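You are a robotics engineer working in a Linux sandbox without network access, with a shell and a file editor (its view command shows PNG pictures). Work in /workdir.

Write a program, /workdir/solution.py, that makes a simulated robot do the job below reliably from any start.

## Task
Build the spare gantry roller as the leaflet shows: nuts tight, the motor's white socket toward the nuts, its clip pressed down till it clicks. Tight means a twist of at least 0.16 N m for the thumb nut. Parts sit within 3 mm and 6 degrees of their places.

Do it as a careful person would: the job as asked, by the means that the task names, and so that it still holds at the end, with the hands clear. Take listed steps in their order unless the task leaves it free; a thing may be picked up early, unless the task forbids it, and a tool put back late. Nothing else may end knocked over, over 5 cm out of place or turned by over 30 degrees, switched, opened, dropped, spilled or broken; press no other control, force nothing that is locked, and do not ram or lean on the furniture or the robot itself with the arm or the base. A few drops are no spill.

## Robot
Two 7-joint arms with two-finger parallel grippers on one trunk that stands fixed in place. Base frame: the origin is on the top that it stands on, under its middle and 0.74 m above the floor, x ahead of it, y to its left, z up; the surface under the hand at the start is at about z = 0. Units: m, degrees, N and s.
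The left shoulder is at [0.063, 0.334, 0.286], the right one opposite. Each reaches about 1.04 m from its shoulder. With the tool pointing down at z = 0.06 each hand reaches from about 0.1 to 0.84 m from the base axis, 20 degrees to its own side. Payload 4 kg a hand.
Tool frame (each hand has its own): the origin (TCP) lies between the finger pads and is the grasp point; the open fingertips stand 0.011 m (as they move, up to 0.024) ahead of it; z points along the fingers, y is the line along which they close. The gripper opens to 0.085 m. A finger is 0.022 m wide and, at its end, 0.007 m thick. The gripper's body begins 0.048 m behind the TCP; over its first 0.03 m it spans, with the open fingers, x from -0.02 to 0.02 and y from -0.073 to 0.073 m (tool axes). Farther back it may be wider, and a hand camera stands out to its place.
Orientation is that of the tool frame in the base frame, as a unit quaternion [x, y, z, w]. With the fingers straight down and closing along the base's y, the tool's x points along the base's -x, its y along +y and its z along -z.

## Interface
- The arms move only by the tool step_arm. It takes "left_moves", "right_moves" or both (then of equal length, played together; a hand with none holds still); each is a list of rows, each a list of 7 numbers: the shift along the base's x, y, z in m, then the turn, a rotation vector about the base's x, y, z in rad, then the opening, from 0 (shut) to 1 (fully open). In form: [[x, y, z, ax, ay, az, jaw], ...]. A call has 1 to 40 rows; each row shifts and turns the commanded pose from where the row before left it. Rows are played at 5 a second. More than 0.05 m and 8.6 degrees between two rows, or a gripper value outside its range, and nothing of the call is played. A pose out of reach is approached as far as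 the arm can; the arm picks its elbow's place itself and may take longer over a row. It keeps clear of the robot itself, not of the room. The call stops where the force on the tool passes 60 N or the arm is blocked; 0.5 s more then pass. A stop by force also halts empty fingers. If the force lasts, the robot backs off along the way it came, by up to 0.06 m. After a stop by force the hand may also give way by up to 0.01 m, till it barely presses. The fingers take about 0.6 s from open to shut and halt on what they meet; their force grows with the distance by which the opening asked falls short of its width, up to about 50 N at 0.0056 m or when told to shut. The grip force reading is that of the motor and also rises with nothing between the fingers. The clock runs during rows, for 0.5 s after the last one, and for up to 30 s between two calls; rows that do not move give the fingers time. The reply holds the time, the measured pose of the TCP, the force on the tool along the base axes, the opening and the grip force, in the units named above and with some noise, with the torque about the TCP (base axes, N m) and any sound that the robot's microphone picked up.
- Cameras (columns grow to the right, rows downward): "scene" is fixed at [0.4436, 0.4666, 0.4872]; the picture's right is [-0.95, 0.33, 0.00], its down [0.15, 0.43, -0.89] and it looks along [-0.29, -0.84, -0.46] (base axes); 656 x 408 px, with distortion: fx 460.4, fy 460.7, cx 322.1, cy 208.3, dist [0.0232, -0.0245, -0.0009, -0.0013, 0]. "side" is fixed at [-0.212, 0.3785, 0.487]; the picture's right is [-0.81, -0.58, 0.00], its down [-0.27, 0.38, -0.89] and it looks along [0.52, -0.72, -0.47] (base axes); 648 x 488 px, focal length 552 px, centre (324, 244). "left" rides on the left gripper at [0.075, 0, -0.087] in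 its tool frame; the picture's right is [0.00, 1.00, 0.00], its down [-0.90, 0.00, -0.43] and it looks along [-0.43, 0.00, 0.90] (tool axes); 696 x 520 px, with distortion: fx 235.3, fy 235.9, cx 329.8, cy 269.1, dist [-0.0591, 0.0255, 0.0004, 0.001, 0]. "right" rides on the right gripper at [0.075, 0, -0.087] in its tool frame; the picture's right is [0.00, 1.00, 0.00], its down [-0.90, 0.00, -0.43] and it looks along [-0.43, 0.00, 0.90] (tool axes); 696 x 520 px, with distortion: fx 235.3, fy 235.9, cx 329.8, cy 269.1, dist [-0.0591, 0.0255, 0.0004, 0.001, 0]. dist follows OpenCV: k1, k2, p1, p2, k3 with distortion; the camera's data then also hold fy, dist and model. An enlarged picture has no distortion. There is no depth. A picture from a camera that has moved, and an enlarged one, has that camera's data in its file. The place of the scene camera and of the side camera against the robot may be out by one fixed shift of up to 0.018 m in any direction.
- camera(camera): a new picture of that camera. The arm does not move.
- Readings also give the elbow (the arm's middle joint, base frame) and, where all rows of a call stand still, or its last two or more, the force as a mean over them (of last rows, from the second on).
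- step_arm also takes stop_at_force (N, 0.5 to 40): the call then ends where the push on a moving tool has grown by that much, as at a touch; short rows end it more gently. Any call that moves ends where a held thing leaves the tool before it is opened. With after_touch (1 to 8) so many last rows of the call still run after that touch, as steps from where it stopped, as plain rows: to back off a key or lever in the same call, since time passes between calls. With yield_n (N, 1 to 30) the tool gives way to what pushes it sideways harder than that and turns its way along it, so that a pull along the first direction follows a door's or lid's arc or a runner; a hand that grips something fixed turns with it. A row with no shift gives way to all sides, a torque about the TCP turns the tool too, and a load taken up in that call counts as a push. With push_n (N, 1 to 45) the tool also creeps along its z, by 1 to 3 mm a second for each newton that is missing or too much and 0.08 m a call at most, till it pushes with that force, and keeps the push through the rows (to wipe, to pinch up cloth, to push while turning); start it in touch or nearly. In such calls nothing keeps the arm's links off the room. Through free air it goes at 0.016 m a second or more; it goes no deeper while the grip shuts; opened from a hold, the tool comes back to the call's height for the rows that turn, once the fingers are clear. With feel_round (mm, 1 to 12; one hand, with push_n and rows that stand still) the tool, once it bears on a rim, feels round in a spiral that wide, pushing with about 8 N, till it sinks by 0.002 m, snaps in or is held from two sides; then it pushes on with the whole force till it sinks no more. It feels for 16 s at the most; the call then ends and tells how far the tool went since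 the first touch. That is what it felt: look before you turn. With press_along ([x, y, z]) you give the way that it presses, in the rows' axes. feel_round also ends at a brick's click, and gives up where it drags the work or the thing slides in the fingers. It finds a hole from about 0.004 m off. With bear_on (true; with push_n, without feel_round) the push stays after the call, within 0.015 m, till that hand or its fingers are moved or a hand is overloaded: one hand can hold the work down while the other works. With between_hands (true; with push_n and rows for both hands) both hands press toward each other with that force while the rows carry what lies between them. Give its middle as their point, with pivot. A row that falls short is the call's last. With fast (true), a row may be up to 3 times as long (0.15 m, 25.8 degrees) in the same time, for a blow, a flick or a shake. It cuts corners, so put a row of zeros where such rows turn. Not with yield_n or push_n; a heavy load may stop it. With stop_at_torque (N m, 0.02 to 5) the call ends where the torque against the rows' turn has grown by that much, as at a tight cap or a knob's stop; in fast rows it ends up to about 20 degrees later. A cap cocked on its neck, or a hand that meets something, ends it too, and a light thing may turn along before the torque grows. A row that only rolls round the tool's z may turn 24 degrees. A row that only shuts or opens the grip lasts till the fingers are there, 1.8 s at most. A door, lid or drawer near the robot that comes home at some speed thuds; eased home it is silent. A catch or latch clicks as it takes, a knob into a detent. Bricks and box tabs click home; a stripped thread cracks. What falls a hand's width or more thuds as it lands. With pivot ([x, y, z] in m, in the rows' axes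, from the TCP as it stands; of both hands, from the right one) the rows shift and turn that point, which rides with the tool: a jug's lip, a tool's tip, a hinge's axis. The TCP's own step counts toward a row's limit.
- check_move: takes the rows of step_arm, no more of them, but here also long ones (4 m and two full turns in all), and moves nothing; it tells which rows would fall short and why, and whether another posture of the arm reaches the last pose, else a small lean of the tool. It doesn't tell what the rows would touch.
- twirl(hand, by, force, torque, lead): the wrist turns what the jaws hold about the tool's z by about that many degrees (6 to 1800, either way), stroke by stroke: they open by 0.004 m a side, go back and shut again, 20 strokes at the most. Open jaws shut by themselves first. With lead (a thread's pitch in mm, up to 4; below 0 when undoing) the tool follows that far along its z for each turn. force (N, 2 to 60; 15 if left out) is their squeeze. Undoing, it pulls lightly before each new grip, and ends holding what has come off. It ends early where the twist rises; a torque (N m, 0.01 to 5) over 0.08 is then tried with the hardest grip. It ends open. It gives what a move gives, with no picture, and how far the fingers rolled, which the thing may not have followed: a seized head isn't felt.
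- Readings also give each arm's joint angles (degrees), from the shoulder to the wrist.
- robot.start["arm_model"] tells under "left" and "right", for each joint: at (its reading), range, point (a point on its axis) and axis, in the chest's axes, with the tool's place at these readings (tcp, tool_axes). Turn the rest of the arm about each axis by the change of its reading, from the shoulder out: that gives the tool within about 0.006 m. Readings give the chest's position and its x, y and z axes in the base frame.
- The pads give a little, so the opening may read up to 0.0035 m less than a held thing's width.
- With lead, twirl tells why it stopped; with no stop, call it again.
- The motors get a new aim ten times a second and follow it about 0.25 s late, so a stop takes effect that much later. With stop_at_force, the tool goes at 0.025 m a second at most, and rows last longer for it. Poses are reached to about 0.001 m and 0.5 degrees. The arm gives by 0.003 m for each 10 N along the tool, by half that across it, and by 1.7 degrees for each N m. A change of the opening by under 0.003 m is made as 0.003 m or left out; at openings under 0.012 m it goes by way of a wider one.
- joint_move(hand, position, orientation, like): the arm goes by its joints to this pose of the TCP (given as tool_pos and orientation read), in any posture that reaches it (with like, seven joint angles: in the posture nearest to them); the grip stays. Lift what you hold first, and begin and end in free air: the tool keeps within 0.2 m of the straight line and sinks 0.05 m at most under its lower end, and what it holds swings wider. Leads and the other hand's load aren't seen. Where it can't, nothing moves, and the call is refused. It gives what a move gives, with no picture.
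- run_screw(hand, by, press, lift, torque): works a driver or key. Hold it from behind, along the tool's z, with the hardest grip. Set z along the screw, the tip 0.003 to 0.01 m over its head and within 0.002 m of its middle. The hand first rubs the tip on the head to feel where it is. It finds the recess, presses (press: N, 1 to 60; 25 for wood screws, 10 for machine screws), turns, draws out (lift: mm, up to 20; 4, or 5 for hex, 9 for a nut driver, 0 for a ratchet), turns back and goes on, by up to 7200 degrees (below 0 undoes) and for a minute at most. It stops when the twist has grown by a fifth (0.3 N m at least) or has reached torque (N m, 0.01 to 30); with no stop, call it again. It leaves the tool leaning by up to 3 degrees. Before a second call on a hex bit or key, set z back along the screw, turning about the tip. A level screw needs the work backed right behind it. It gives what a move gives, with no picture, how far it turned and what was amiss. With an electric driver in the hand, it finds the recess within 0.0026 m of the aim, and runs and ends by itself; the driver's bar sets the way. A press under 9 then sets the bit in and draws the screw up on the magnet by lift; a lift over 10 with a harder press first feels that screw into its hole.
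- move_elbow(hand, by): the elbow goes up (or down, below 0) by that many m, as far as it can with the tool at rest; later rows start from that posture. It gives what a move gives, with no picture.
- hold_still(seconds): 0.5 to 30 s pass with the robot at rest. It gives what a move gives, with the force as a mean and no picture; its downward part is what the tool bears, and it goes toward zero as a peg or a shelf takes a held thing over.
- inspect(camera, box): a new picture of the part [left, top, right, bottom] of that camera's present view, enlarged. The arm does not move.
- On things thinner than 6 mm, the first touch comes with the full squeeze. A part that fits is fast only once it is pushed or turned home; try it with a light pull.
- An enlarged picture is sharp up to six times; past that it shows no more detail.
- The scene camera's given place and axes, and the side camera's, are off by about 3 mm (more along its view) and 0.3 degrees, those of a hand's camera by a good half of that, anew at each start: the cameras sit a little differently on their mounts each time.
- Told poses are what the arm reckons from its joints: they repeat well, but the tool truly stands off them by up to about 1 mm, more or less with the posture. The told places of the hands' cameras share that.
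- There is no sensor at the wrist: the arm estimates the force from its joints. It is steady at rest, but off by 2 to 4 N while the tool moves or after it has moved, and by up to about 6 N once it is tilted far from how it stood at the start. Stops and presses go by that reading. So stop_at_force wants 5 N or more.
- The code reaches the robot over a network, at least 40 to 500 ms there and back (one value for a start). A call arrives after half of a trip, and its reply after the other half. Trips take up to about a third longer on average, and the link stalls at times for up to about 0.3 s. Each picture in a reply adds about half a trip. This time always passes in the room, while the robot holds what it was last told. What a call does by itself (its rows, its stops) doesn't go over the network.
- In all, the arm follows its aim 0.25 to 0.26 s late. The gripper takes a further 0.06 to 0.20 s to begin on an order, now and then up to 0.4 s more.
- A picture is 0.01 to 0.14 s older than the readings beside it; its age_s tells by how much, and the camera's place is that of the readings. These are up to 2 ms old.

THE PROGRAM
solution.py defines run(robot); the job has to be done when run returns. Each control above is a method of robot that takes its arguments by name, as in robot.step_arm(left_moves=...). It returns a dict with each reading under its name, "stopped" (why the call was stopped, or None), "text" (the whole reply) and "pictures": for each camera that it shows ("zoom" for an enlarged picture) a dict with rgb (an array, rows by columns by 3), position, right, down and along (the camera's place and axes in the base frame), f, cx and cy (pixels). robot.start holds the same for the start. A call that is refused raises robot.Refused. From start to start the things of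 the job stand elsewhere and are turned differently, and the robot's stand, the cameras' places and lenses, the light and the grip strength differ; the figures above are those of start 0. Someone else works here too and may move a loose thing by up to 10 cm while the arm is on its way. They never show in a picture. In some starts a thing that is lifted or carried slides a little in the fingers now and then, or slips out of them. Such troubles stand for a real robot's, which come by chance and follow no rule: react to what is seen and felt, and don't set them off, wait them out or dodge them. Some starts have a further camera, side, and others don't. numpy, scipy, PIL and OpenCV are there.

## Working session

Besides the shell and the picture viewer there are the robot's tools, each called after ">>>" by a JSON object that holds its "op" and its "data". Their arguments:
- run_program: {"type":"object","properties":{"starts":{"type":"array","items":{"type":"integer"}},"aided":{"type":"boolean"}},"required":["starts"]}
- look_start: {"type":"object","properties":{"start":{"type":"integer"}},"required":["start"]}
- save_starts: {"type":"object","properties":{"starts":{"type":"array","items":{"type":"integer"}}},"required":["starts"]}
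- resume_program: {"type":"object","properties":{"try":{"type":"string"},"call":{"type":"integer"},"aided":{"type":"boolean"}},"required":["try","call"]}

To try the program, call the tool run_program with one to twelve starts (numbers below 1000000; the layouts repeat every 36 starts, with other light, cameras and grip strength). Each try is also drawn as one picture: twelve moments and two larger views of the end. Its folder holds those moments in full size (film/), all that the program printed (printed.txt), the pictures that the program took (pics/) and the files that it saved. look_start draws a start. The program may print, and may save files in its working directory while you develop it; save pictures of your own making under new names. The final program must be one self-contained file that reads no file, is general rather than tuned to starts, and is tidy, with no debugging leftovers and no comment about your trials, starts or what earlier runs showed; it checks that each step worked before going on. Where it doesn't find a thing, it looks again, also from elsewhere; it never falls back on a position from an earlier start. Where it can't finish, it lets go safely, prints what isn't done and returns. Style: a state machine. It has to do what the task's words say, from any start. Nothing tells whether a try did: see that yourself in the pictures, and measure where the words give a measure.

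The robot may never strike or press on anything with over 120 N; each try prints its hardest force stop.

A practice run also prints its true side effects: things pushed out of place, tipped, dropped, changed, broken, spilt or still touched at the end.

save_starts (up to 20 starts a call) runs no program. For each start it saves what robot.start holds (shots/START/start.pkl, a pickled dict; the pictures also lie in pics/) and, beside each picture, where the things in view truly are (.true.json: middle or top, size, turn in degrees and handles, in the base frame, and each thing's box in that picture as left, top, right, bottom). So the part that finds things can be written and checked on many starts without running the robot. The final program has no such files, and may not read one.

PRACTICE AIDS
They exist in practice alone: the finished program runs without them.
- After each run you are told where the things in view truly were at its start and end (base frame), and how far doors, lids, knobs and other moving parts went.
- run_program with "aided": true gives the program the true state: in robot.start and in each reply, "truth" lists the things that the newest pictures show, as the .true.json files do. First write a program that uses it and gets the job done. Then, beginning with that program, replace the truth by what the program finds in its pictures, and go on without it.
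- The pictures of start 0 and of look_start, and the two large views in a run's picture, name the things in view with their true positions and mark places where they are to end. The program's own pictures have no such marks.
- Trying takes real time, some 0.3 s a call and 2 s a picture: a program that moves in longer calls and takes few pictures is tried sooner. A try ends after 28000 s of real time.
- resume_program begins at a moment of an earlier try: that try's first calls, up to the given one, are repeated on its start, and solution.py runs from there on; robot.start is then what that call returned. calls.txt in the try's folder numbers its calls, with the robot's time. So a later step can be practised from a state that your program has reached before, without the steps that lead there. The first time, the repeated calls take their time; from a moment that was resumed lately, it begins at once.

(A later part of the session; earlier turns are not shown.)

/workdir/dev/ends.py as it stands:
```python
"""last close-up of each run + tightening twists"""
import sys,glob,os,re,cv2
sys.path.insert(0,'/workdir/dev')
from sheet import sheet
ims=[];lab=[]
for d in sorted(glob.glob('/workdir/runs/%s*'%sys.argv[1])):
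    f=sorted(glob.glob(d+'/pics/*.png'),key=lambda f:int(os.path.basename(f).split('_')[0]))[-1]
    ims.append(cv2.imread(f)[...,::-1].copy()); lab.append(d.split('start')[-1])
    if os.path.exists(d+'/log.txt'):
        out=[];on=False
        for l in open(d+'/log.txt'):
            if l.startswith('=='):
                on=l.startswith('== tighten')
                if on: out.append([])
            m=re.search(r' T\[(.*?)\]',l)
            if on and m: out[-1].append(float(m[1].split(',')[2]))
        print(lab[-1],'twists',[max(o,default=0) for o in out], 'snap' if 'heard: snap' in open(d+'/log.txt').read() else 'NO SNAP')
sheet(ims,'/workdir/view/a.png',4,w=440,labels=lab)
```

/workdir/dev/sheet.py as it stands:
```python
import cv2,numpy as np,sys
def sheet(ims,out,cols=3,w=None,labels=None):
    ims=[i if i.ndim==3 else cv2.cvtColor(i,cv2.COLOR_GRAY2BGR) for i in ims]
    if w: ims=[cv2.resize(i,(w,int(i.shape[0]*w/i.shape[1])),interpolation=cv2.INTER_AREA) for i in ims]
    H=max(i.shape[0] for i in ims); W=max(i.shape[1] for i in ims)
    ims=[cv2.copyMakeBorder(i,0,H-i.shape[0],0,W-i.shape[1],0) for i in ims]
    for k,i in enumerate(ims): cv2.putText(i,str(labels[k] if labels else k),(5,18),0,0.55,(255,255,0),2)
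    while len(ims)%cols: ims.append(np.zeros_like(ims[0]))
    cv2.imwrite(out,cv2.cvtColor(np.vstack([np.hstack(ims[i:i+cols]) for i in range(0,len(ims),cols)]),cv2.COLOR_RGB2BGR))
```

```bash
cd /workdir; cat /tmp/m3.txt | tail -60; ls runs | tail -20; wc -l src/*.py
```

```text
/workdir/src_036/i_job.py:91: RuntimeWarning: invalid value encountered in scalar divide
  share = (reach.hover[2, 3] - hand.order[2, 3]) / way[2]
0 FAIL <verify: the spacer is not on its seat> drop-spacer <verify: the spacer is not on its seat> drop-spacer aside-spacer drop-spacer <verify: the spacer is not on its seat> drop-spacer aside-spacer drop-spacer <verify: the plate is not on its seat> drop-plate <verify: the nut is not on its seat>*12 GAVEUP [[162.0, -393.0, 9.0, -32.8, 0.0, 0], [280.0, -288.0, 67.1, 120.0, 0.0, 0], [230.0, -793.0, 9.0, 40.9, 0.0, 0]] [110s]
1 FAIL <verify: the wheel is not on its seat> drop-wheel <verify: the spacer is not on its seat> drop-spacer aside-spacer <verify: the spacer is not on its seat> drop-spacer <verify: the nut is not on its seat>*12 GAVEUP [[194.0, -488.0, 9.0, 0.9, 0.0, 0], [136.0, -239.0, 9.0, -78.0, 0.0, 0], [230.0, 12.0, 67.1, -105.0, 0.0, 0]] [84s]
2 FAIL <verify: the idler is not on its seat>*2 ARMS approach -8 ARMS approach -58 ARMS approach -98 ARMS approach -62 ARMS approach -32 ARMS approach -5 <verify: the nut is not on its seat>*12 GAVEUP [[228.5, 170.0, 67.1, -165.0, 0.0, 0]] [50s]
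3 ok <verify: the spacer is not on its seat> drop-spacer <verify: the spacer is not on its seat> drop-spacer*2 aside-nut [40s]
4 FAIL <verify: the nut is not on its seat>*12 GAVEUP [[280.0, -72.0, 67.1, 165.0, 0.0, 0], [120.0, -215.0, 9.0, 75.4, 0.0, 0]] [32s]
5 FAIL <verify: the idler is not on its seat> drop-idler <verify: the wheel is not on its seat> drop-wheel <verify: the spacer is not on its seat> drop-spacer aside-spacer drop-spacer <verify: the nut is not on its seat>*12 GAVEUP [[439.1, -92.8, 9.0, -51.7, 0.0, 0], [280.0, 12.0, 67.1, -165.0, 0.0, 0], [448.0, -250.0, 9.0, -21.5, 0.0, 0]] [42s]
6 FAIL <verify: the idler is not on its seat> drop-idler <verify: the spacer is not on its seat> drop-spacer aside-spacer <verify: the spacer is not on its seat> drop-spacer aside-spacer drop-spacer <verify: the nut is not on its seat>*12 GAVEUP [[280.0, 12.0, 67.1, -105.0, 0.0, 0], [471.0, -410.0, 9.0, -61.5, 0.0, 0], [413.0, -461.0, 9.0, -135.3, 0.0, 0]] [42s]
7 FAIL aside-nut <choose: no way to take the nut>*13 GAVEUP [[221.0, -419.0, 9.0, -166.6, 0.0, 0]] [80s]
8 ok <verify: the wheel is not on its seat> drop-wheel aside-nut aside-clip <verify: the clip is not on its seat> drop-clip aside-clip [40s]
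9 ok <verify: the idler is not on its seat> drop-idler <verify: the idler is not on its seat> drop-idler <verify: the spacer is not on its seat> drop-spacer <verify: the spacer is not on its seat> drop-spacer <verify: the spacer is not on its seat> drop-spacer <verify: the spacer is not on its seat> drop-spacer aside-clip [44s]
10 ok <verify: the idler is not on its seat> drop-idler <verify: the wheel is not on its seat> drop-wheel drop-clip [37s]
11 ok <verify: the spacer is not on its seat> drop-spacer aside-nut*2 aside-clip <verify: no clear route for the right arm> <verify: the clip is not on its seat> drop-clip <verify: no clear route for the right arm> <verify: the clip is not on its seat> drop-clip aside-clip [59s]
12 ok <verify: the spacer is not on its seat> drop-spacer [38s]
13 ok <verify: the wheel is not on its seat> drop-wheel aside-nut aside-clip <verify: the clip is not on its seat> drop-clip [34s]
14 ok <verify: the wheel is not on its seat> drop-wheel <verify: the wheel is not on its seat> drop-wheel aside-wheel <verify: the wheel is not on its seat> drop-wheel aside-wheel <verify: the spacer is not on its seat> drop-spacer aside-clip drop-clip [47s]
15 FAIL <verify: the spacer is not on its seat> drop-spacer <verify: the wheel is not on its seat> drop-wheel <verify: the wheel is not on its seat> drop-wheel <verify: the wheel is not on its seat> drop-wheel aside-wheel aside-spacer drop-nut aside-nut*2 ARMS bring -14 ARMS bring -29 ARMS bring -19 ARMS bring -5 <verify: the nut is not on its seat>*10 GAVEUP [[228.5, -30.0, 67.1, 165.0, 0.0, 0]] [57s]
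16 FAIL <verify: the idler is not on its seat> drop-idler <verify: the wheel is not on its seat> drop-wheel <verify: the wheel is not on its seat> drop-wheel aside-wheel drop-wheel <verify: no arm can get there> drop-spacer aside-nut drop-nut aside-nut drop-nut aside-nut <verify: the nut is not on its seat>*9 GAVEUP [[228.5, -330.0, 67.1, 180.0, 0.0, 0]] [72s]
17 ok <verify: the wheel is not on its seat> drop-wheel <verify: the wheel is not on its seat> drop-wheel aside-wheel <verify: the wheel is not on its seat> drop-wheel aside-wheel <verify: the wheel is not on its seat> drop-wheel aside-wheel aside-clip [66s]
18 FAIL <verify: the wheel is not on its seat> drop-wheel aside-nut <verify: the nut is not on its seat>*11 GAVEUP [[228.5, 170.0, 67.1, -165.0, 0.0, 0]] [58s]
19 ok <verify: no arm can get there> aside-nut*2 drop-nut aside-nut*4 aside-motor drop-motor aside-clip <verify: the clip is not on its seat> drop-clip [136s]
20 FAIL <verify: the spacer is not on its seat> drop-spacer aside-nut*2 drop-nut aside-nut drop-nut aside-nut*11 GAVEUP [[370.0, 250.0, 13.6, 50.2, 90.0, 90]] [94s]
21 ok <verify: the wheel is not on its seat> drop-wheel <verify: the wheel is not on its seat> drop-wheel aside-nut drop-nut [35s]
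22 ok <verify: the spacer is not on its seat> drop-spacer aside-nut aside-clip <verify: no clear route for the right arm> <verify: the clip is not on its seat> drop-clip aside-clip [39s]
23 ok <verify: the spacer is not on its seat> drop-spacer aside-nut aside-clip [36s]
24 FAIL drop-idler <verify: the spacer is not on its seat> drop-spacer <verify: the spacer is not on its seat> drop-spacer aside-spacer*13 GAVEUP [[200.0, 214.3, 7.5, -116.5, 90.0, 90]] [95s]
25 ok <verify: the spacer is not on its seat> drop-spacer <verify: the spacer is not on its seat> drop-spacer aside-plate drop-plate aside-nut aside-motor*2 aside-clip <verify: no clear route for the right arm> <verify: the clip is not on its seat> drop-clip [66s]
26 FAIL <verify: the spacer is not on its seat> drop-spacer aside-spacer*13 GAVEUP [[184.7, -55.9, 7.5, 59.6, 90.0, 90]] [82s]
27 FAIL <verify: the nut is not on its seat>*12 GAVEUP [[228.5, -80.0, 67.1, -165.0, 0.0, 0]] [47s]
28 ok <verify: the spacer is not on its seat> drop-spacer <verify: the wheel is not on its seat> drop-wheel aside-wheel aside-nut [84s]
29 ok <verify: the spacer is not on its seat> drop-spacer <verify: the spacer is not on its seat> drop-spacer aside-spacer aside-nut*2 aside-motor drop-motor aside-clip [73s]
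30 FAIL <verify: the wheel is not on its seat> drop-wheel aside-wheel <verify: the spacer is not on its seat> drop-spacer aside-spacer <verify: the nut is not on its seat>*12 GAVEUP [[280.0, 128.0, 67.1, -150.0, 0.0, 0], [153.7, -88.8, 9.0, -120.1, 0.0, 0]] [51s]
31 FAIL <verify: the plate is not on its seat> drop-plate <verify: the nut is not on its seat>*11 GAVEUP [[280.0, -372.0, 67.1, 180.0, 0.0, 0], [61.0, -587.0, 9.0, -149.8, 0.0, 0]] [41s]
32 ok aside-nut drop-nut aside-nut [44s]
33 FAIL <verify: the wheel is not on its seat> drop-wheel <verify: the wheel is not on its seat> drop-wheel <verify: the spacer is not on its seat> drop-spacer aside-spacer*13 GAVEUP [[184.5, -28.4, 7.5, 159.2, 90.0, 90]] [98s]
34 ok <verify: the idler is not on its seat> drop-idler <verify: the spacer is not on its seat> drop-spacer aside-nut*2 [54s]
35 ok <verify: the wheel is not on its seat> drop-wheel <verify: the spacer is not on its seat> drop-spacer aside-spacer aside-plate aside-nut aside-clip drop-clip [80s]
034_start162
034_start171
034_start173
034_start174
034_start179
035_start151
035_start152
035_start154
035_start156
035_start164
035_start170
035_start171
035_start173
036_start147
036_start148
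036_start149
036_start150
036_start152
036_start163
036_start172
   163 src/a_geometry.py
   294 src/b_shapes.py
   242 src/c_vision.py
   286 src/d_arms.py
   277 src/e_planning.py
   237 src/f_bench.py
   259 src/g_grips.py
   172 src/h_lookout.py
   432 src/i_job.py
  2362 total
```

```bash
cd /workdir; python dev/ends.py 036; grep -n -i -B12 -A25 "does not go down" runs/036_start148/log.txt | cut -c1-220
```

```text
147 twists [0.5, 0.27, 0.66] snap
148 twists [0.43, 0.4, 0.42] snap
149 twists [0.36, 0.41, 0.37] snap
150 twists [0.54, 0.31, 0.3] snap
152 twists [0.41, 0.49, 0.47] snap
163 twists [0.28, 0.32, 0.31] snap
172 twists [0.29, 0.41, 0.31] snap
740-== pick
741-#411 t910.2 r2347 cpu0.1 step_arm left {'stop_at_force': 8} 17rows d[  0.1   1.  -76.1] jaw62.0 -> [ 214.3 -458.    25.2] F[2.5, 2.2, -0.3] gap62.3 gf0 q[75 69 -2 47 -9 40 24]
742-#412 t911.6 r2349 cpu0.0 step_arm left  2rows d[0. 0. 0.] jaw0.0 -> [ 214.  -458.2   26.2] F[2.2, 2.1, 1.5] gap49.6 gf55 q[75 68 -2 47 -9 40 24]
743-#413 t913.9 r2351 cpu0.0 step_arm left  8rows d[ 0.6  1.3 90. ] jaw0.0 -> [ 215.  -456.4  115.1] F[-0.3, 2.9, -0.3] gap49.6 gf55 q[75 62 -2 44 -8 50 22]
744-== bring
745-#414 t919.0 r2356 cpu0.1 joint_move left  -> [ 309.3 -198.4  141.4] F[1.0, 2.2, -0.8] gap49.6 gf54 q[ 59  35 -17  99  43  32 -60] off2
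746-#415 t920.2 r2357 cpu0.0 joint_move left  -> [ 308.6 -197.5  100.9] F[1.7, 3.2, 0.0] gap49.6 gf54 q[ 62  38 -12 101  47  24 -66] off2
747-== aim
748-#416 t920.2 r2358 cpu0.0 inspect left
749-held clip [-0.8  0.   0.6  0.1  0.4  0. ] sup0.85 col1.00 seen0.94
750-== insert
751-#417 t924.4 r2363 cpu0.3 step_arm left {'stop_at_force': 6} 20rows d[  0.5  -0.3 -74.8] jaw0.0 -> [ 309.5 -198.7   40.6] F[0.8, 2.8, 1.3] gap49.6 gf54 q[ 68  45  -3 103  52  15 -72] T[-0.52, 0.46, -0.36] STOP:stopped
752:TROUBLE in insert : the clip does not go down
753-== recover
754-#418 t926.3 r2365 cpu0.0 step_arm left  6rows d[ 0.   0.  60.1] jaw0.0 -> [ 309.  -198.1  101. ] F[0.2, 2.1, -2.3] gap49.6 gf55 q[ 62  39 -12 100  45  26 -64]
755-plan clip [210.7, -502.7, 10.2, 89.7, 90.7] left pitch -65 cost 52.5 pick 0.0 place 0.6 [ 62.  39. -12. 100.  45.  26. -64.] [  61.   25.   -9.  131.   41.   43. -149.] ASIDE [299.2, 170.3, 10.0, -163.1, 90.0]
756-== bring
757-#419 t928.5 r2368 cpu1.0 joint_move left  -> [ 309.6 -197.   140.3] F[2.6, 3.4, -0.7] gap49.6 gf54 q[ 59  35 -17  98  41  31 -59] off0
758-#420 t933.1 r2373 cpu0.0 joint_move left  -> [267.2 139.1 201.1] F[2.5, 1.4, -0.8] gap49.6 gf54 q[  56   12  -14  122   29   61 -132] off1
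759-#421 t934.9 r2375 cpu0.0 joint_move left  -> [267.3 138.  100.2] F[0.9, 1.7, 1.4] gap49.6 gf55 q[  62   26   -8  130   40   43 -148] off1
760-== aim
761-#422 t934.9 r2376 cpu0.0 inspect left
762-held clip [-0.1 -0.   0.3 -0.4 -0.3  0. ] sup0.89 col0.98 seen0.94
763-== insert
764-#423 t940.1 r2381 cpu0.2 step_arm left {'stop_at_force': 6} 20rows d[  0.4   0.2 -74.8] jaw0.0 -> [267.8 139.1  27.3] F[1.0, 1.6, 4.1] gap49.6 gf55 q[  70   38    2  133   50   29 -161]
765-inserted [-0.   0.3  0.2  0.3 -0.3 -0. ] entry 5.0
766-== release
767-#424 t941.4 r2382 cpu0.0 step_arm left  2rows d[0. 0. 0.] jaw63.3 -> [268.1 139.   26.5] F[1.6, 1.7, 0.1] gap63.3 gf0 q[  69   38    2  133   50   28 -160]
768-#425 t943.5 r2383 cpu0.0 step_arm left  7rows d[ 0.   0.  94.8] jaw63.3 -> [267.2 139.6 121.1] F[0.1, 1.0, -0.9] gap63.3 gf0 q[  63   22   -6  130   36   45 -142]
769-== choose
770-plan clip [299.2, 170.3, 10.0, -163.1, 90.0] left pitch -45 cost 28.0 pick 1.9 place 4.7 [  93.   38.   15.  125.   35.   52. -155.] [ 83.  27.  -2. 120.  65.  52.  44.] 
771-== approach
772-#426 t945.7 r2385 cpu0.1 joint_move left  -> [261.8 132.6  99.9] F[1.7, 2.9, 0.0] gap63.3 gf0 q[  93   38   15  125   35   51 -154] off1
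773-#427 t945.7 r2386 cpu0.0 inspect left
774-locate clip [299.4, 170.1, 10.5, -123.2, 89.9] [ 0.2 -0.2  0.6 -0.1  0.1 -0. ] sup0.92 col1.00 seen1.00
775-== pick
776-#428 t950.2 r2388 cpu0.1 step_arm left {'stop_at_force': 8} 17rows d[  0.2  -0.2 -74.3] jaw63.3 -> [262.2 133.3  24.8] F[1.6, 0.1, -0.7] gap63.3 gf0 q[  96   51   19  125   34   39 -158]
777-#429 t952.1 r2390 cpu0.0 step_arm left  2rows d[0. 0. 0.] jaw0.0 -> [262.1 133.4  24.9] F[1.4, 0.1, -0.3] gap49.6 gf54 q[  96   51   19  125   34   39 -158]
```

```bash
cd /workdir; cat src/i_job.py
```

```text
# ---------------------------------------------------------------- the job

PATIENCE = 12       # setbacks with one part before the job is given up
NUT_TWIST = 0.25    # N m that must be felt; tight is 0.16
NUT_TRAVEL = 6.9 * MM
NUT_LEAD = 1.25 * MM / 360
NUT_GAP = 0.035     # of the fingers between two strokes


class Job:
    """The state machine. Each state is a method that returns the next one."""

    def __init__(self, robot):
        self.link = Link(robot)
        self.hands = [Hand(name, self.link) for name in HANDS]
        self.room = Room()
        self.planner = Planner(self.room, self.hands)
        self.lookout = Lookout(self.planner)
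        self.todo = [(shape, seat) for shape, places in STEPS for seat in places]
        self.surveyed, self.setbacks = False, 0
        self.plan = None
        self.in_hand = None     # the held part's pose in the tool's frame
        self.goal = None        # the pose in which it is to be let go
        self.turned = 0         # degrees that the present nut has gone down its bolt
        self.last_seen = None   # where a part was before it went missing
        self.unfinished = None  # the state that goes on with a part that is on the jig already

    def work(self, state):
        while state:
            try:
                state = state()
            except Trouble as trouble:
                print(f"{state.__name__}: {trouble}")
                self.setbacks += 1
                state = self.recover if self.setbacks <= PATIENCE else self.give_up

    # -- what the states need to know

    @property
    def hand(self):
        return self.planner.working

    @property
    def seat(self):
        return self.room.jig @ self.todo[0][1]

    def wanted(self, shape):
        return sum(each is shape for each, _ in self.todo)

    def loose(self, shape):
        parts = [part for part in self.room.parts if part.shape is shape and not part.seated]
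        return sorted(parts, key=lambda part: -part.score)[:self.wanted(shape)]

    def missing(self, least_score=0.0):
        return [shape for shape in STOCK if sum(part.score > least_score for part in self.loose(shape)) < self.wanted(shape)]

    def holding(self):
        hand = self.hand
        return (self.in_hand is not None and hand.gap > hand.jaw * FULL_GAP + 0.5 * MM
                and abs(hand.gap - self.plan.grip.width) < 4 * MM)

    def lose(self, part):
        self.room.parts = [other for other in self.room.parts if other is not part]
        self.last_seen, self.unfinished = part.pose[:3, 3], None

    def doubt(self, part):
        self.room.ghosts.append(part)
        self.lose(part)

    def drop_surplus(self, *places):
        """Forgets sightings near these places that are more than the stock of their kind; tells whether there were any."""
        surplus = [part for part in self.room.parts if not part.seated and part not in self.loose(part.shape)
                   and any(norm((part.pose - place)[:2, 3]) < 0.12 for place in places)]
        self.room.parts = [part for part in self.room.parts if part not in surplus]
        return bool(surplus)

    def entry(self):
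        """How far over its goal the held part first has to fit."""
        shape = self.plan.part.shape
        if not self.plan.to_seat:
            return 0.005
        if shape in (MOTOR, CLIP):
            return 0.0092 if shape is MOTOR else 0.048
        return (PIN_TIP if shape is IDLER else BOLT_TIP) * MM - lowest_point(shape, self.goal)

    def withdraw(self, reach, rise=0.0):
        """Takes the hand straight back as far as the reach's hover, or higher."""
        hand, way = self.hand, reach.hover[:3, 3] - reach.tool[:3, 3]
        share = (reach.hover[2, 3] - hand.order[2, 3]) / way[2]
        if share > 0:
            hover = shift(*share * way) @ hand.order
            hand.move((shift(*0.08 * share * way) @ hand.order, 0.003), (hover, 0.02), (shift(z=rise) @ hover, 0.025))

    # -- finding

    def orient(self):
        """Finds the jig, the leaflet and the walls before an arm comes down."""
        room = self.room
        near = [hand.first_view for hand in self.hands]
        fixed = [View(picture) for name, picture in self.link.robot.start["pictures"].items() if name not in HANDS]
        room.jig = find_jig(near + fixed)
        for step in ((-0.06, 0.1, 0.05), (0, -0.2, 0), (-0.08, 0.1, 0.05)):
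            if room.jig is None:
                for hand in self.hands[::1 if step[1] > 0 else -1]:
                    hand.move((shift(*step) @ hand.order, 0.025))
                near = [hand.picture() for hand in self.hands]
                room.jig = find_jig(near)
        if room.jig is None:
            return self.give_up
        for view, hand in zip(near, self.hands):
            learn_bench(view, room.jig)
            hand.first_view.bench = view.bench
        room.furniture = [find_leaflet(near, room.jig), NEXT_WORKPLACE.moved(room.jig)]
        for view in near:
            view.blockers += room.furniture
        room.walls = find_walls(near, room.jig)
        return self.survey

    def survey(self):
        """Lists the parts on the bench and maps what else stands there."""
        cells = self.lookout.bench_cells(0.03)
        weights = np.exp(-((carry(inverse(self.room.jig), cells)[:, :2] / (0.4, 0.6)) ** 2).sum(1))
        views = []
        for station in range(7):
            if station < 3 or self.missing():
                views += self.lookout.look_around(cells, weights, STOCK, fallen=station > 4)
        self.room.clutter = map_clutter(views, self.room)
        self.surveyed = True
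        return self.choose

    def seek(self):
        """Looks for a missing part: first around where it was, then farther and farther off."""
        cells = self.lookout.bench_cells(0.02)
        middle = self.room.jig[:3, 3] if self.last_seen is None else self.last_seen
        spread = norm((cells - middle)[:, :2])
        weights = np.exp(-(spread / 0.12) ** 2) + 0.02 * np.exp(-spread / 0.3)
        shape, self.last_seen = self.todo[0][0], None
        shapes = [each for each in STOCK if each is shape or each in self.missing()]
        for station in range(7):
            self.lookout.look_around(cells, weights, shapes, 0.25 if station < 2 else 0.33, fallen=True)
            if shape not in self.missing(0.62 - 0.04 * station):
                return self.choose
        raise Trouble(f"no {shape.name} is to be seen")

    # -- fetching

    def choose(self):
        if not self.todo:
            return self.finish
        self.plan = None
        parts = self.loose(self.todo[0][0])
        if not parts or self.last_seen is not None:
            return self.seek
        parts = [part for part in parts if self.room.on_jig(part.pose) and self.setbacks < PATIENCE / 2] or parts
        parts.sort(key=lambda part: norm(part.pose[:3, 3] - self.hand.pose[:3, 3]))
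        tactics = Tactics(self.planner, {hand: self.planner.change_cost(hand) for hand in self.hands})
        self.plan = tactics.choose(parts, self.seat)
        if self.plan is None:
            self.room.trim_clutter(parts[0])
            if not self.drop_surplus(parts[0].pose, self.seat):
                self.doubt(parts[0])
            raise Trouble(f"no way to take the {parts[0].shape.name}")
        return self.approach

    def approach(self):
        plan, part = self.plan, self.plan.part
        self.lookout.take_up(plan.hand, plan.grip.opening)
        self.room.tried.append(plan.pick.tool)
        self.planner.travel(plan.hand, plan.pick, later=[plan.place.joints])
        found = self.lookout.locate(plan.hand, part)
        if found.score < 0.5 and found.support * found.seen < 0.7:
            self.doubt(part)
            raise Trouble(f"the {part.shape.name} is not where it was")
        change, correction = step_between(part.pose, found.pose), found.pose @ inverse(part.pose)
        part.pose = found.pose
        if (abs(change) > leeway(6, 6, 6, 8)).any():
            self.room.tried.pop()
            self.setbacks += 0.5
            return self.choose if self.setbacks <= PATIENCE else self.give_up
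        plan.pick.tool, plan.pick.hover = correction @ plan.pick.tool, correction @ plan.pick.hover
        return self.pick if plan.grip.width else self.drag

    def drag(self):
        plan, hand = self.plan, self.hand
        way = (plan.place.tool - plan.pick.tool)[:2, 3]
        self.lose(plan.part)
        try:
            if hand.feel((shift(z=0.004) @ plan.pick.tool, 0.005), (shift(z=-0.005) @ plan.pick.tool, 0.001)):
                hand.play(hand.still(3) + hand.rows(hand.order, shift(*way) @ hand.order, 0.003), push_n=8)
        finally:
            self.withdraw(plan.pick, 0.015)
        self.setbacks += 1
        return self.seek if self.setbacks <= PATIENCE else self.give_up

    def pick(self):
        plan, hand = self.plan, self.hand
        tool, hover = plan.pick.tool, plan.pick.hover
        try:
            if hand.feel((shift(*0.7 * (hover - tool)[:3, 3]) @ tool, 0.005), (tool, 0.005), force=8):
                if hand.pose[2, 3] - tool[2, 3] > 0.004:
                    raise Trouble("the fingers met something")
                rise = 0.002 + fingertip(plan.grip.width) - fingertip(plan.grip.opening)
                hand.move((shift(z=hand.pose[2, 3] + rise - hand.order[2, 3]) @ hand.order, 0.003))
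            self.in_hand = inverse(plan.grip.pose)
            hand.set_gap(0)
            if not self.holding():
                self.in_hand = None
                hand.set_gap(plan.grip.opening)
                self.lose(plan.part)
                raise Trouble(f"the fingers did not get the {plan.part.shape.name}")
        finally:
            self.withdraw(plan.pick, 0.015)
        return self.bring

    def bring(self):
        plan, hand, place = self.plan, self.hand, self.plan.place
        self.room.tried.append(place.tool)
        sides = (SWEEP, -SWEEP) if plan.part.shape is NUT and plan.to_seat else ()
        later = [hand.arm.rolled(place.joints, place.tool, np.linspace(0, side, 8))[-1] for side in sides]
        self.planner.travel(hand, place, plan.part, self.in_hand, later)
        return self.aim

    # -- seating

    def aim(self):
        """Measures the part in the fingers and its seat with one camera from one place."""
        plan, hand, shape = self.plan, self.hand, self.plan.part.shape
        held = self.lookout.in_fingers(hand, shape, self.in_hand)
        if held.support > 0.35:
            self.in_hand = held.pose
        self.goal = plan.place.tool @ inverse(plan.grip.pose)
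        if plan.to_seat:
            jig = self.lookout.jig_from(hand, shape.placed(hand.pose @ self.in_hand))
            mouth = np.r_[self.goal[:2, 3], BOLT_TIP * MM]
            offset = carry(jig @ inverse(self.room.jig), mouth) - mouth
            self.goal = nudged(self.goal, np.r_[offset, 0, 0, spin_to(self.room.jig, jig) * DEG])
        return self.insert

    def insert(self):
        plan, hand, shape = self.plan, self.hand, self.plan.part.shape
        tool, entry = self.goal @ inverse(self.in_hand), self.entry()
        height = hand.order[2, 3] - tool[2, 3]
        legs = [(max(height - 0.004, entry + 0.008), 5), (entry + 0.002, 5), (entry - 0.003, 2)]
        legs += [(0.003, 5)] * bool(entry > 0.008) + [(-0.001, 2)]
        hand.feel(*((shift(z=rise) @ tool, pace * MM) for rise, pace in legs))
        if plan.to_seat and shape is NUT:
            return self.start_nut
        allowed = {PLATE: 0.0025, MOTOR: 0.0025, CLIP: 0.0035}.get(shape, max(entry - 0.006, 0.0025))
        if plan.to_seat and hand.pose[2, 3] - tool[2, 3] > allowed:
            hand.play(hand.still(3), push_n=8, feel_round=3, press_along=[0, 0, -1])
        if hand.pose[2, 3] - tool[2, 3] > (allowed if plan.to_seat else 0.006):
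            raise Trouble(f"the {shape.name} does not go down")
        return self.release

    def start_nut(self):
        """Turns the held nut about its bolt, with a light push, until it is on the thread."""
        hand = self.hand
        miss = (hand.pose @ self.in_hand)[2, 3] - NUT_TRAVEL - self.goal[2, 3]
        if abs(miss) > 0.003:
            raise Trouble("the nut is not on the bolt's tip")
        self.goal = self.plan.part.pose = shift(z=miss) @ self.goal
        onward = self.nut_range()[1]
        pushed = inverse(self.goal) @ shift(z=-1.2 * MM) @ hand.order
        hand.move(*((self.goal @ turn("z", -angle) @ pushed, 0.005) for angle in range(0, onward + 1, 8)))
        self.in_hand, self.turned, self.unfinished = None, onward, self.revisit
        hand.set_gap(NUT_GAP)
        return self.run_down

    def nut_rise(self):
        return max(NUT_TRAVEL - self.turned * NUT_LEAD, 0)

    def nut_range(self):
        lowest = shift(z=max(self.nut_rise() - 2 * SWEEP * NUT_LEAD, 0)) @ self.plan.place.tool
        return self.planner.roll_range(self.hand, self.plan.part, lowest, NUT_GAP)

    def stroke(self, gap, most, steps):
        """Takes a new grip on the nut and turns it on, the last of the way in these steps.

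        Gives how far the fingers rode up and down its lobes, as they do once it stands fast, and the greatest twist.
        """
        hand = self.hand
        back, onward = self.nut_range()
        angle = min(onward - back, most)
        if angle <= sum(steps):
            raise Trouble("no room to turn the nut")
        middle = shift(z=self.nut_rise()) @ self.goal @ self.plan.grip.pose
        start = middle @ turn("z", onward - angle)
        hand.check(hand.play(hand.roll(onward - angle - spin_to(middle, hand.order))
                             + hand.rows(despun(hand.order, start), start, 0.005)))
        rows = hand.jaws(gap) + hand.rows(start, shift(z=-angle * NUT_LEAD) @ start, 0.005)
        gaps, twists = [], []
        for step in (angle - sum(steps), *steps):
            hand.check(hand.play(rows + hand.roll(step)))
            rows, self.turned = [], self.turned + step
            gaps.append(hand.gap)
            twists.append(hand.reading("wrist_torque")[2])
        hand.set_gap(NUT_GAP)
        if abs(gaps[-1] - self.plan.grip.width) > 1.8 * MM:
            raise Trouble("the fingers lost the nut")
        return np.ptp(gaps), max(twists)

    def run_down(self):
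        """Spins the nut down in a light grip, which slips before it can do harm."""
        share = self.turned * NUT_LEAD / NUT_TRAVEL
        if share > 1.3:
            raise Trouble("the nut does not come down")
        ripple, _ = self.stroke(0.0255, 2 * SWEEP, (12, 12) if share > 0.75 else ())
        return self.tighten if ripple > 0.15 * MM or share > 1 else self.run_down

    def tighten(self):
        """Turns the nut in a firm grip, and if need be in the hardest, until it withstands the twist."""
        for gap in (0.0235, 0, 0):
            ripple, twist = self.stroke(gap, 48, (6,) * 7)
            if ripple < 0.45 * MM:
                return self.run_down
            if twist > NUT_TWIST:
                self.withdraw(self.plan.place, 0.02)
                return self.verify
        raise Trouble("the nut does not come tight")

    def revisit(self):
        """Backs off a nut that is on its bolt, sees how far down it is, and comes to it again."""
        plan, hand = self.plan, self.hand
        hand.set_gap(NUT_GAP)
        self.withdraw(plan.place, 0.02)
        self.planner.travel(hand, plan.place)
        rise = self.lookout.on_bolt(hand, plan.part, self.goal)
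        if rise is None:
            self.lose(plan.part)
            raise Trouble("the nut is off its bolt")
        self.turned = (NUT_TRAVEL - np.clip(rise, 0, NUT_TRAVEL)) / NUT_LEAD
        tool = shift(z=self.nut_rise()) @ self.goal @ plan.grip.pose
        if hand.feel((shift(z=0.02) @ tool, 0.005), (tool, 0.003)):
            raise Trouble("the fingers met something")
        return self.run_down

    def release(self):
        plan, hand = self.plan, self.hand
        self.in_hand, plan.part.pose = None, self.goal
        if plan.to_seat:
            self.unfinished = self.press if plan.part.shape is CLIP else self.verify
        hand.set_gap(plan.grip.opening)
        self.withdraw(plan.place, 0.02)
        if plan.to_seat:
            return self.unfinished
        self.setbacks += 1
        return self.choose if self.setbacks <= PATIENCE else self.give_up

    def press(self):
        """Presses on the clip with the shut fingertips, harder and harder, until it is heard to click."""
        top = shift(*self.goal[:3, 3]) @ shift(z=CLIP_TOP * MM + fingertip(0))
        tools = [top @ turn("z", yaw) @ POINT_DOWN for yaw in range(0, 360, 30)]
        hand, reach = self.planner.quickest([(self.planner.change_cost(hand), hand, tool) for tool in tools for hand in self.hands], 0.04)
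        self.lookout.take_up(hand, 0)
        self.planner.travel(hand, reach)
        try:
            hand.feel((reach.tool, 0.003))
            for force in (15, 25, 35, 45):
                if not self.link.clicked and hand.pose[2, 3] - reach.tool[2, 3] < 0.007:
                    hand.play(hand.still(8), push_n=force)
        finally:
            self.withdraw(reach, 0.02)
        hand.set_gap(FULL_GAP)
        return self.verify

    def verify(self):
        part = self.plan.part
        if not self.lookout.on_seat(self.hand, part, self.seat):
            if part.shape is not NUT:
                self.lose(part)
            raise Trouble(f"the {part.shape.name} is not on its seat")
        if part.shape is CLIP and not self.link.clicked:
            raise Trouble("the clip has not clicked")
        part.pose, part.seated = self.seat, True
        self.room.parts = [other for other in self.room.parts if other.seated or not overlap(other, part)]
        self.todo.pop(0)
        self.room.tried.clear()
        self.setbacks, self.unfinished, self.link.clicked = 0, None, False
        return self.choose

    # -- setbacks and endings

    def recover(self):
        """Gets the hand clear, and goes on from what it still holds."""
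        plan, hand = self.plan, self.hand
        if not self.surveyed:
            return self.orient if self.room.jig is None else self.survey
        if self.in_hand is None:
            return self.unfinished or self.choose
        at_seat = plan.to_seat and norm((hand.pose @ self.in_hand - self.seat)[:2, 3]) < 0.01
        if not self.holding():
            plan.part.pose, self.in_hand = hand.pose @ self.in_hand, None
            self.withdraw(plan.place if at_seat else plan.pick, 0.02)
            hand.set_gap(plan.grip.opening)
            if at_seat:
                return self.verify
            self.lose(plan.part)
            return self.seek
        if norm((hand.pose - plan.place.tool)[:2, 3]) < 0.03:
            self.withdraw(plan.place)
        tactics = Tactics(self.planner, {hand: 0})
        onward = tactics.transfer(plan.part, None, self.seat, [plan.grip], True) if plan.to_seat else None
        if onward is None or self.setbacks % 4 > 2:
            onward = tactics.detour(plan.part, None, self.seat, [plan.grip]) or onward
        self.plan = onward or plan
        return self.bring

    def finish(self):
        with contextlib.suppress(Trouble):
            self.hand.move((shift(z=0.05) @ self.hand.order, 0.02))
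        print("The gantry roller is built.")

    def give_up(self):
        """Lowers whatever is held until it rests, lets go, and tells what is left to do."""
        hand = self.hand
        with contextlib.suppress(Trouble):
            if self.holding():
                start = hand.order
                hand.feel((shift(z=-lowest_point(self.plan.part.shape, start @ self.in_hand)) @ start, 0.005))
                hand.set_gap(self.plan.grip.opening)
                hand.move((start, 0.02))
            elif self.unfinished == self.revisit:
                hand.set_gap(NUT_GAP)
                self.withdraw(self.plan.place, 0.02)
        print("Not done:", ", ".join(shape.name for shape, _ in self.todo))


def run(robot):
    job = Job(robot)
    job.work(job.orient)
```

View /workdir/view/a.png

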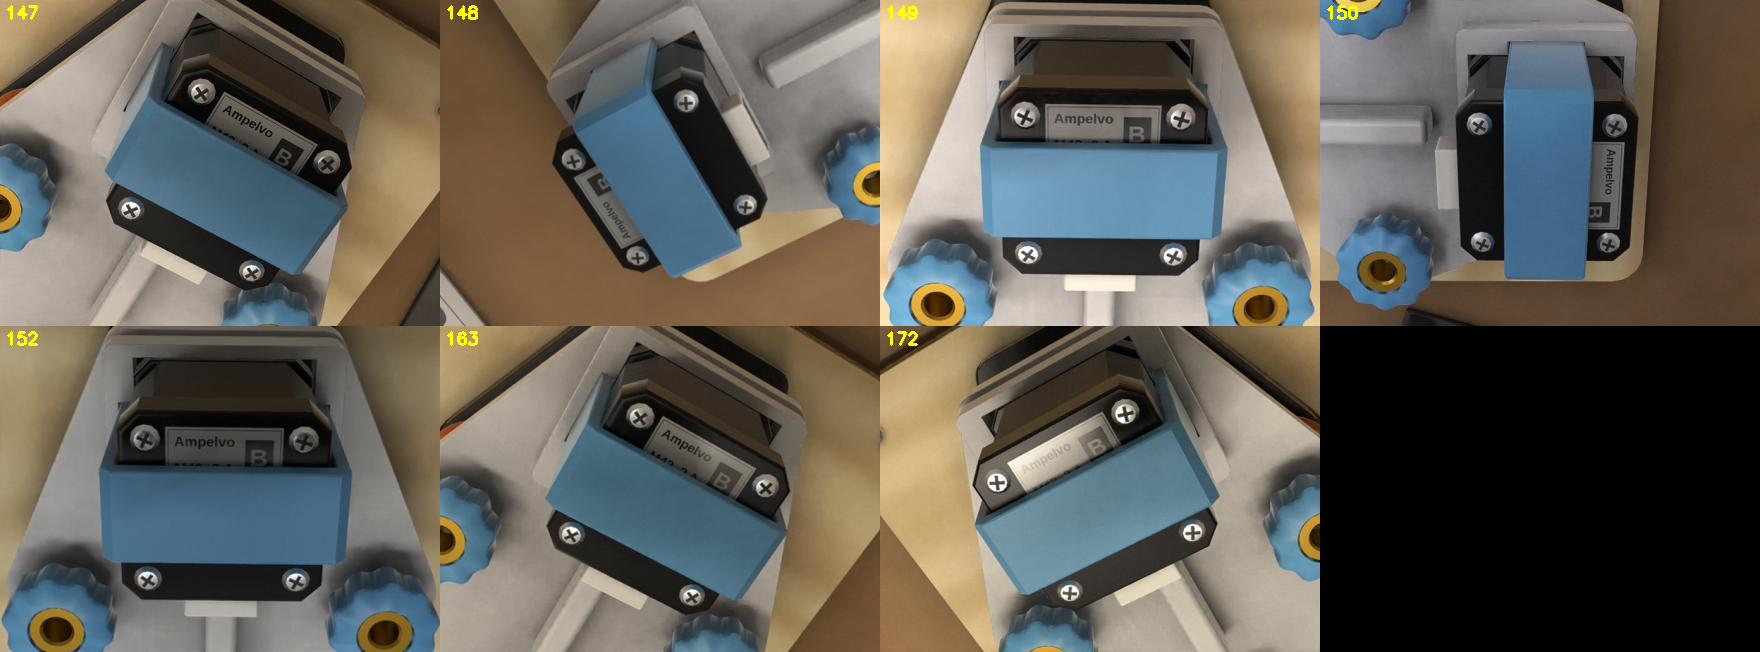

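```bash
cd /workdir; sed -n 725,752p runs/036_start148/log.txt | cut -c1-260; ls runs/036_start148; grep -n "^41[5-8]\b" runs/036_start148/calls.txt | cut -c1-400; sed -n 412,420p runs/036_start148/calls.txt | cut -c1-300
```

```text
== insert
#405 t896.3 r2333 cpu0.0 step_arm left {'stop_at_force': 6} 20rows d[  0.   -0.8 -67.5] jaw0.0 -> [327.3 -30.4 100. ] F[1.0, 2.1, -1.3] gap42.0 gf55 q[ 54  34   1 103  -1  44 -52] T[-0.41, 0.32, 0.16] STOP:stopped in row 20 ( touch
inserted [ 0.3  0.1  0.4  0.   0.1 -0.1] entry 9.2
== release
#406 t897.8 r2339 cpu0.0 step_arm left  2rows d[0. 0. 0.] jaw62.0 -> [327.3 -30.4 100.1] F[1.8, 0.6, 0.4] gap62.3 gf0 q[ 54  34   1 103  -1  44 -52]
#407 t899.9 r2340 cpu0.0 step_arm left  7rows d[ 0.   0.  86.1] jaw62.0 -> [327.1 -30.3 186.2] F[-0.2, 2.3, -0.9] gap62.3 gf0 q[ 54  26   1  97   0  58 -52]
== verify
#408 t899.9 r2341 cpu0.0 inspect left
on_seat motor True [ 0.1 -1.2 -0.9 -0.   0.4 -1.2] [0.86 1.   0.88]
== choose
plan clip [210.7, -503.4, 10.5, -148.1, 89.7] left pitch -65 cost 60.5 pick 0.9 place 0.1 [ 76.  64.   1.  43. -10.  50.  23.] [ 61.  39. -14. 101.  49.  26. -67.] ASIDE [340.4, -229.6, 9.9, 92.6, 90.0]
== approach
#409 t905.8 r2345 cpu1.0 joint_move left  -> [ 213.3 -459.3  102. ] F[-0.5, 4.0, -0.3] gap62.3 gf0 q[76 64 -1 42 -8 51 22] off2
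#410 t905.8 r2345 cpu0.0 inspect left
locate clip [210.7, -502.7, 10.2, 89.7, 90.7] [-0.   0.7 -0.3 -1.   0.4  0. ] sup0.90 col1.00 seen1.00
== pick
#411 t910.2 r2347 cpu0.1 step_arm left {'stop_at_force': 8} 17rows d[  0.1   1.  -76.1] jaw62.0 -> [ 214.3 -458.    25.2] F[2.5, 2.2, -0.3] gap62.3 gf0 q[75 69 -2 47 -9 40 24]
#412 t911.6 r2349 cpu0.0 step_arm left  2rows d[0. 0. 0.] jaw0.0 -> [ 214.  -458.2   26.2] F[2.2, 2.1, 1.5] gap49.6 gf55 q[75 68 -2 47 -9 40 24]
#413 t913.9 r2351 cpu0.0 step_arm left  8rows d[ 0.6  1.3 90. ] jaw0.0 -> [ 215.  -456.4  115.1] F[-0.3, 2.9, -0.3] gap49.6 gf55 q[75 62 -2 44 -8 50 22]
== bring
#414 t919.0 r2356 cpu0.1 joint_move left  -> [ 309.3 -198.4  141.4] F[1.0, 2.2, -0.8] gap49.6 gf54 q[ 59  35 -17  99  43  32 -60] off2
#415 t920.2 r2357 cpu0.0 joint_move left  -> [ 308.6 -197.5  100.9] F[1.7, 3.2, 0.0] gap49.6 gf54 q[ 62  38 -12 101  47  24 -66] off2
== aim
#416 t920.2 r2358 cpu0.0 inspect left
held clip [-0.8  0.   0.6  0.1  0.4  0. ] sup0.85 col1.00 seen0.94
== insert
#417 t924.4 r2363 cpu0.3 step_arm left {'stop_at_force': 6} 20rows d[  0.5  -0.3 -74.8] jaw0.0 -> [ 309.5 -198.7   40.6] F[0.8, 2.8, 1.3] gap49.6 gf54 q[ 68  45  -3 103  52  15 -72] T[-0.52, 0.46, -0.36] STOP:stopped in row 15 ( touch
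TROUBLE in insert : the clip does not go down
calls.txt
cp_104_aim.z
cp_110_choose.z
cp_116_aim.z
cp_122_choose.z
cp_129_aim.z
cp_135_choose.z
cp_141_aim.z
cp_147_choose.z
cp_153_aim.z
cp_159_choose.z
cp_166_aim.z
cp_172_choose.z
cp_179_choose.z
cp_179_recover.z
cp_179_seek.z
cp_183_choose.z
cp_190_aim.z
cp_223_tighten.z
cp_235_choose.z
cp_24_choose.z
cp_252_aim.z
cp_285_tighten.z
cp_297_choose.z
cp_305_aim.z
cp_309_choose.z
cp_315_aim.z
cp_31_aim.z
cp_37_choose.z
cp_383_tighten.z
cp_395_choose.z
cp_402_aim.z
cp_408_choose.z
cp_415_aim.z
cp_417_recover.z
cp_421_aim.z
cp_425_choose.z
cp_433_aim.z
cp_438_press.z
cp_43_aim.z
cp_447_choose.z
cp_49_choose.z
cp_55_aim.z
cp_61_choose.z
cp_67_aim.z
cp_73_choose.z
cp_79_aim.z
cp_85_choose.z
cp_92_aim.z
cp_98_choose.z
dump.pkl
film
film.png
log.txt
pics
printed.txt
solution.py
415:415 920.2 s joint_move
416:416 920.4 s inspect
417:417 924.4 s step_arm
418:418 926.3 s step_arm
412 911.6 s step_arm
413 913.9 s step_arm
414 919.0 s joint_move
415 920.2 s joint_move
416 920.4 s inspect
417 924.4 s step_arm
418 926.3 s step_arm
419 928.5 s joint_move
420 933.1 s joint_move
```

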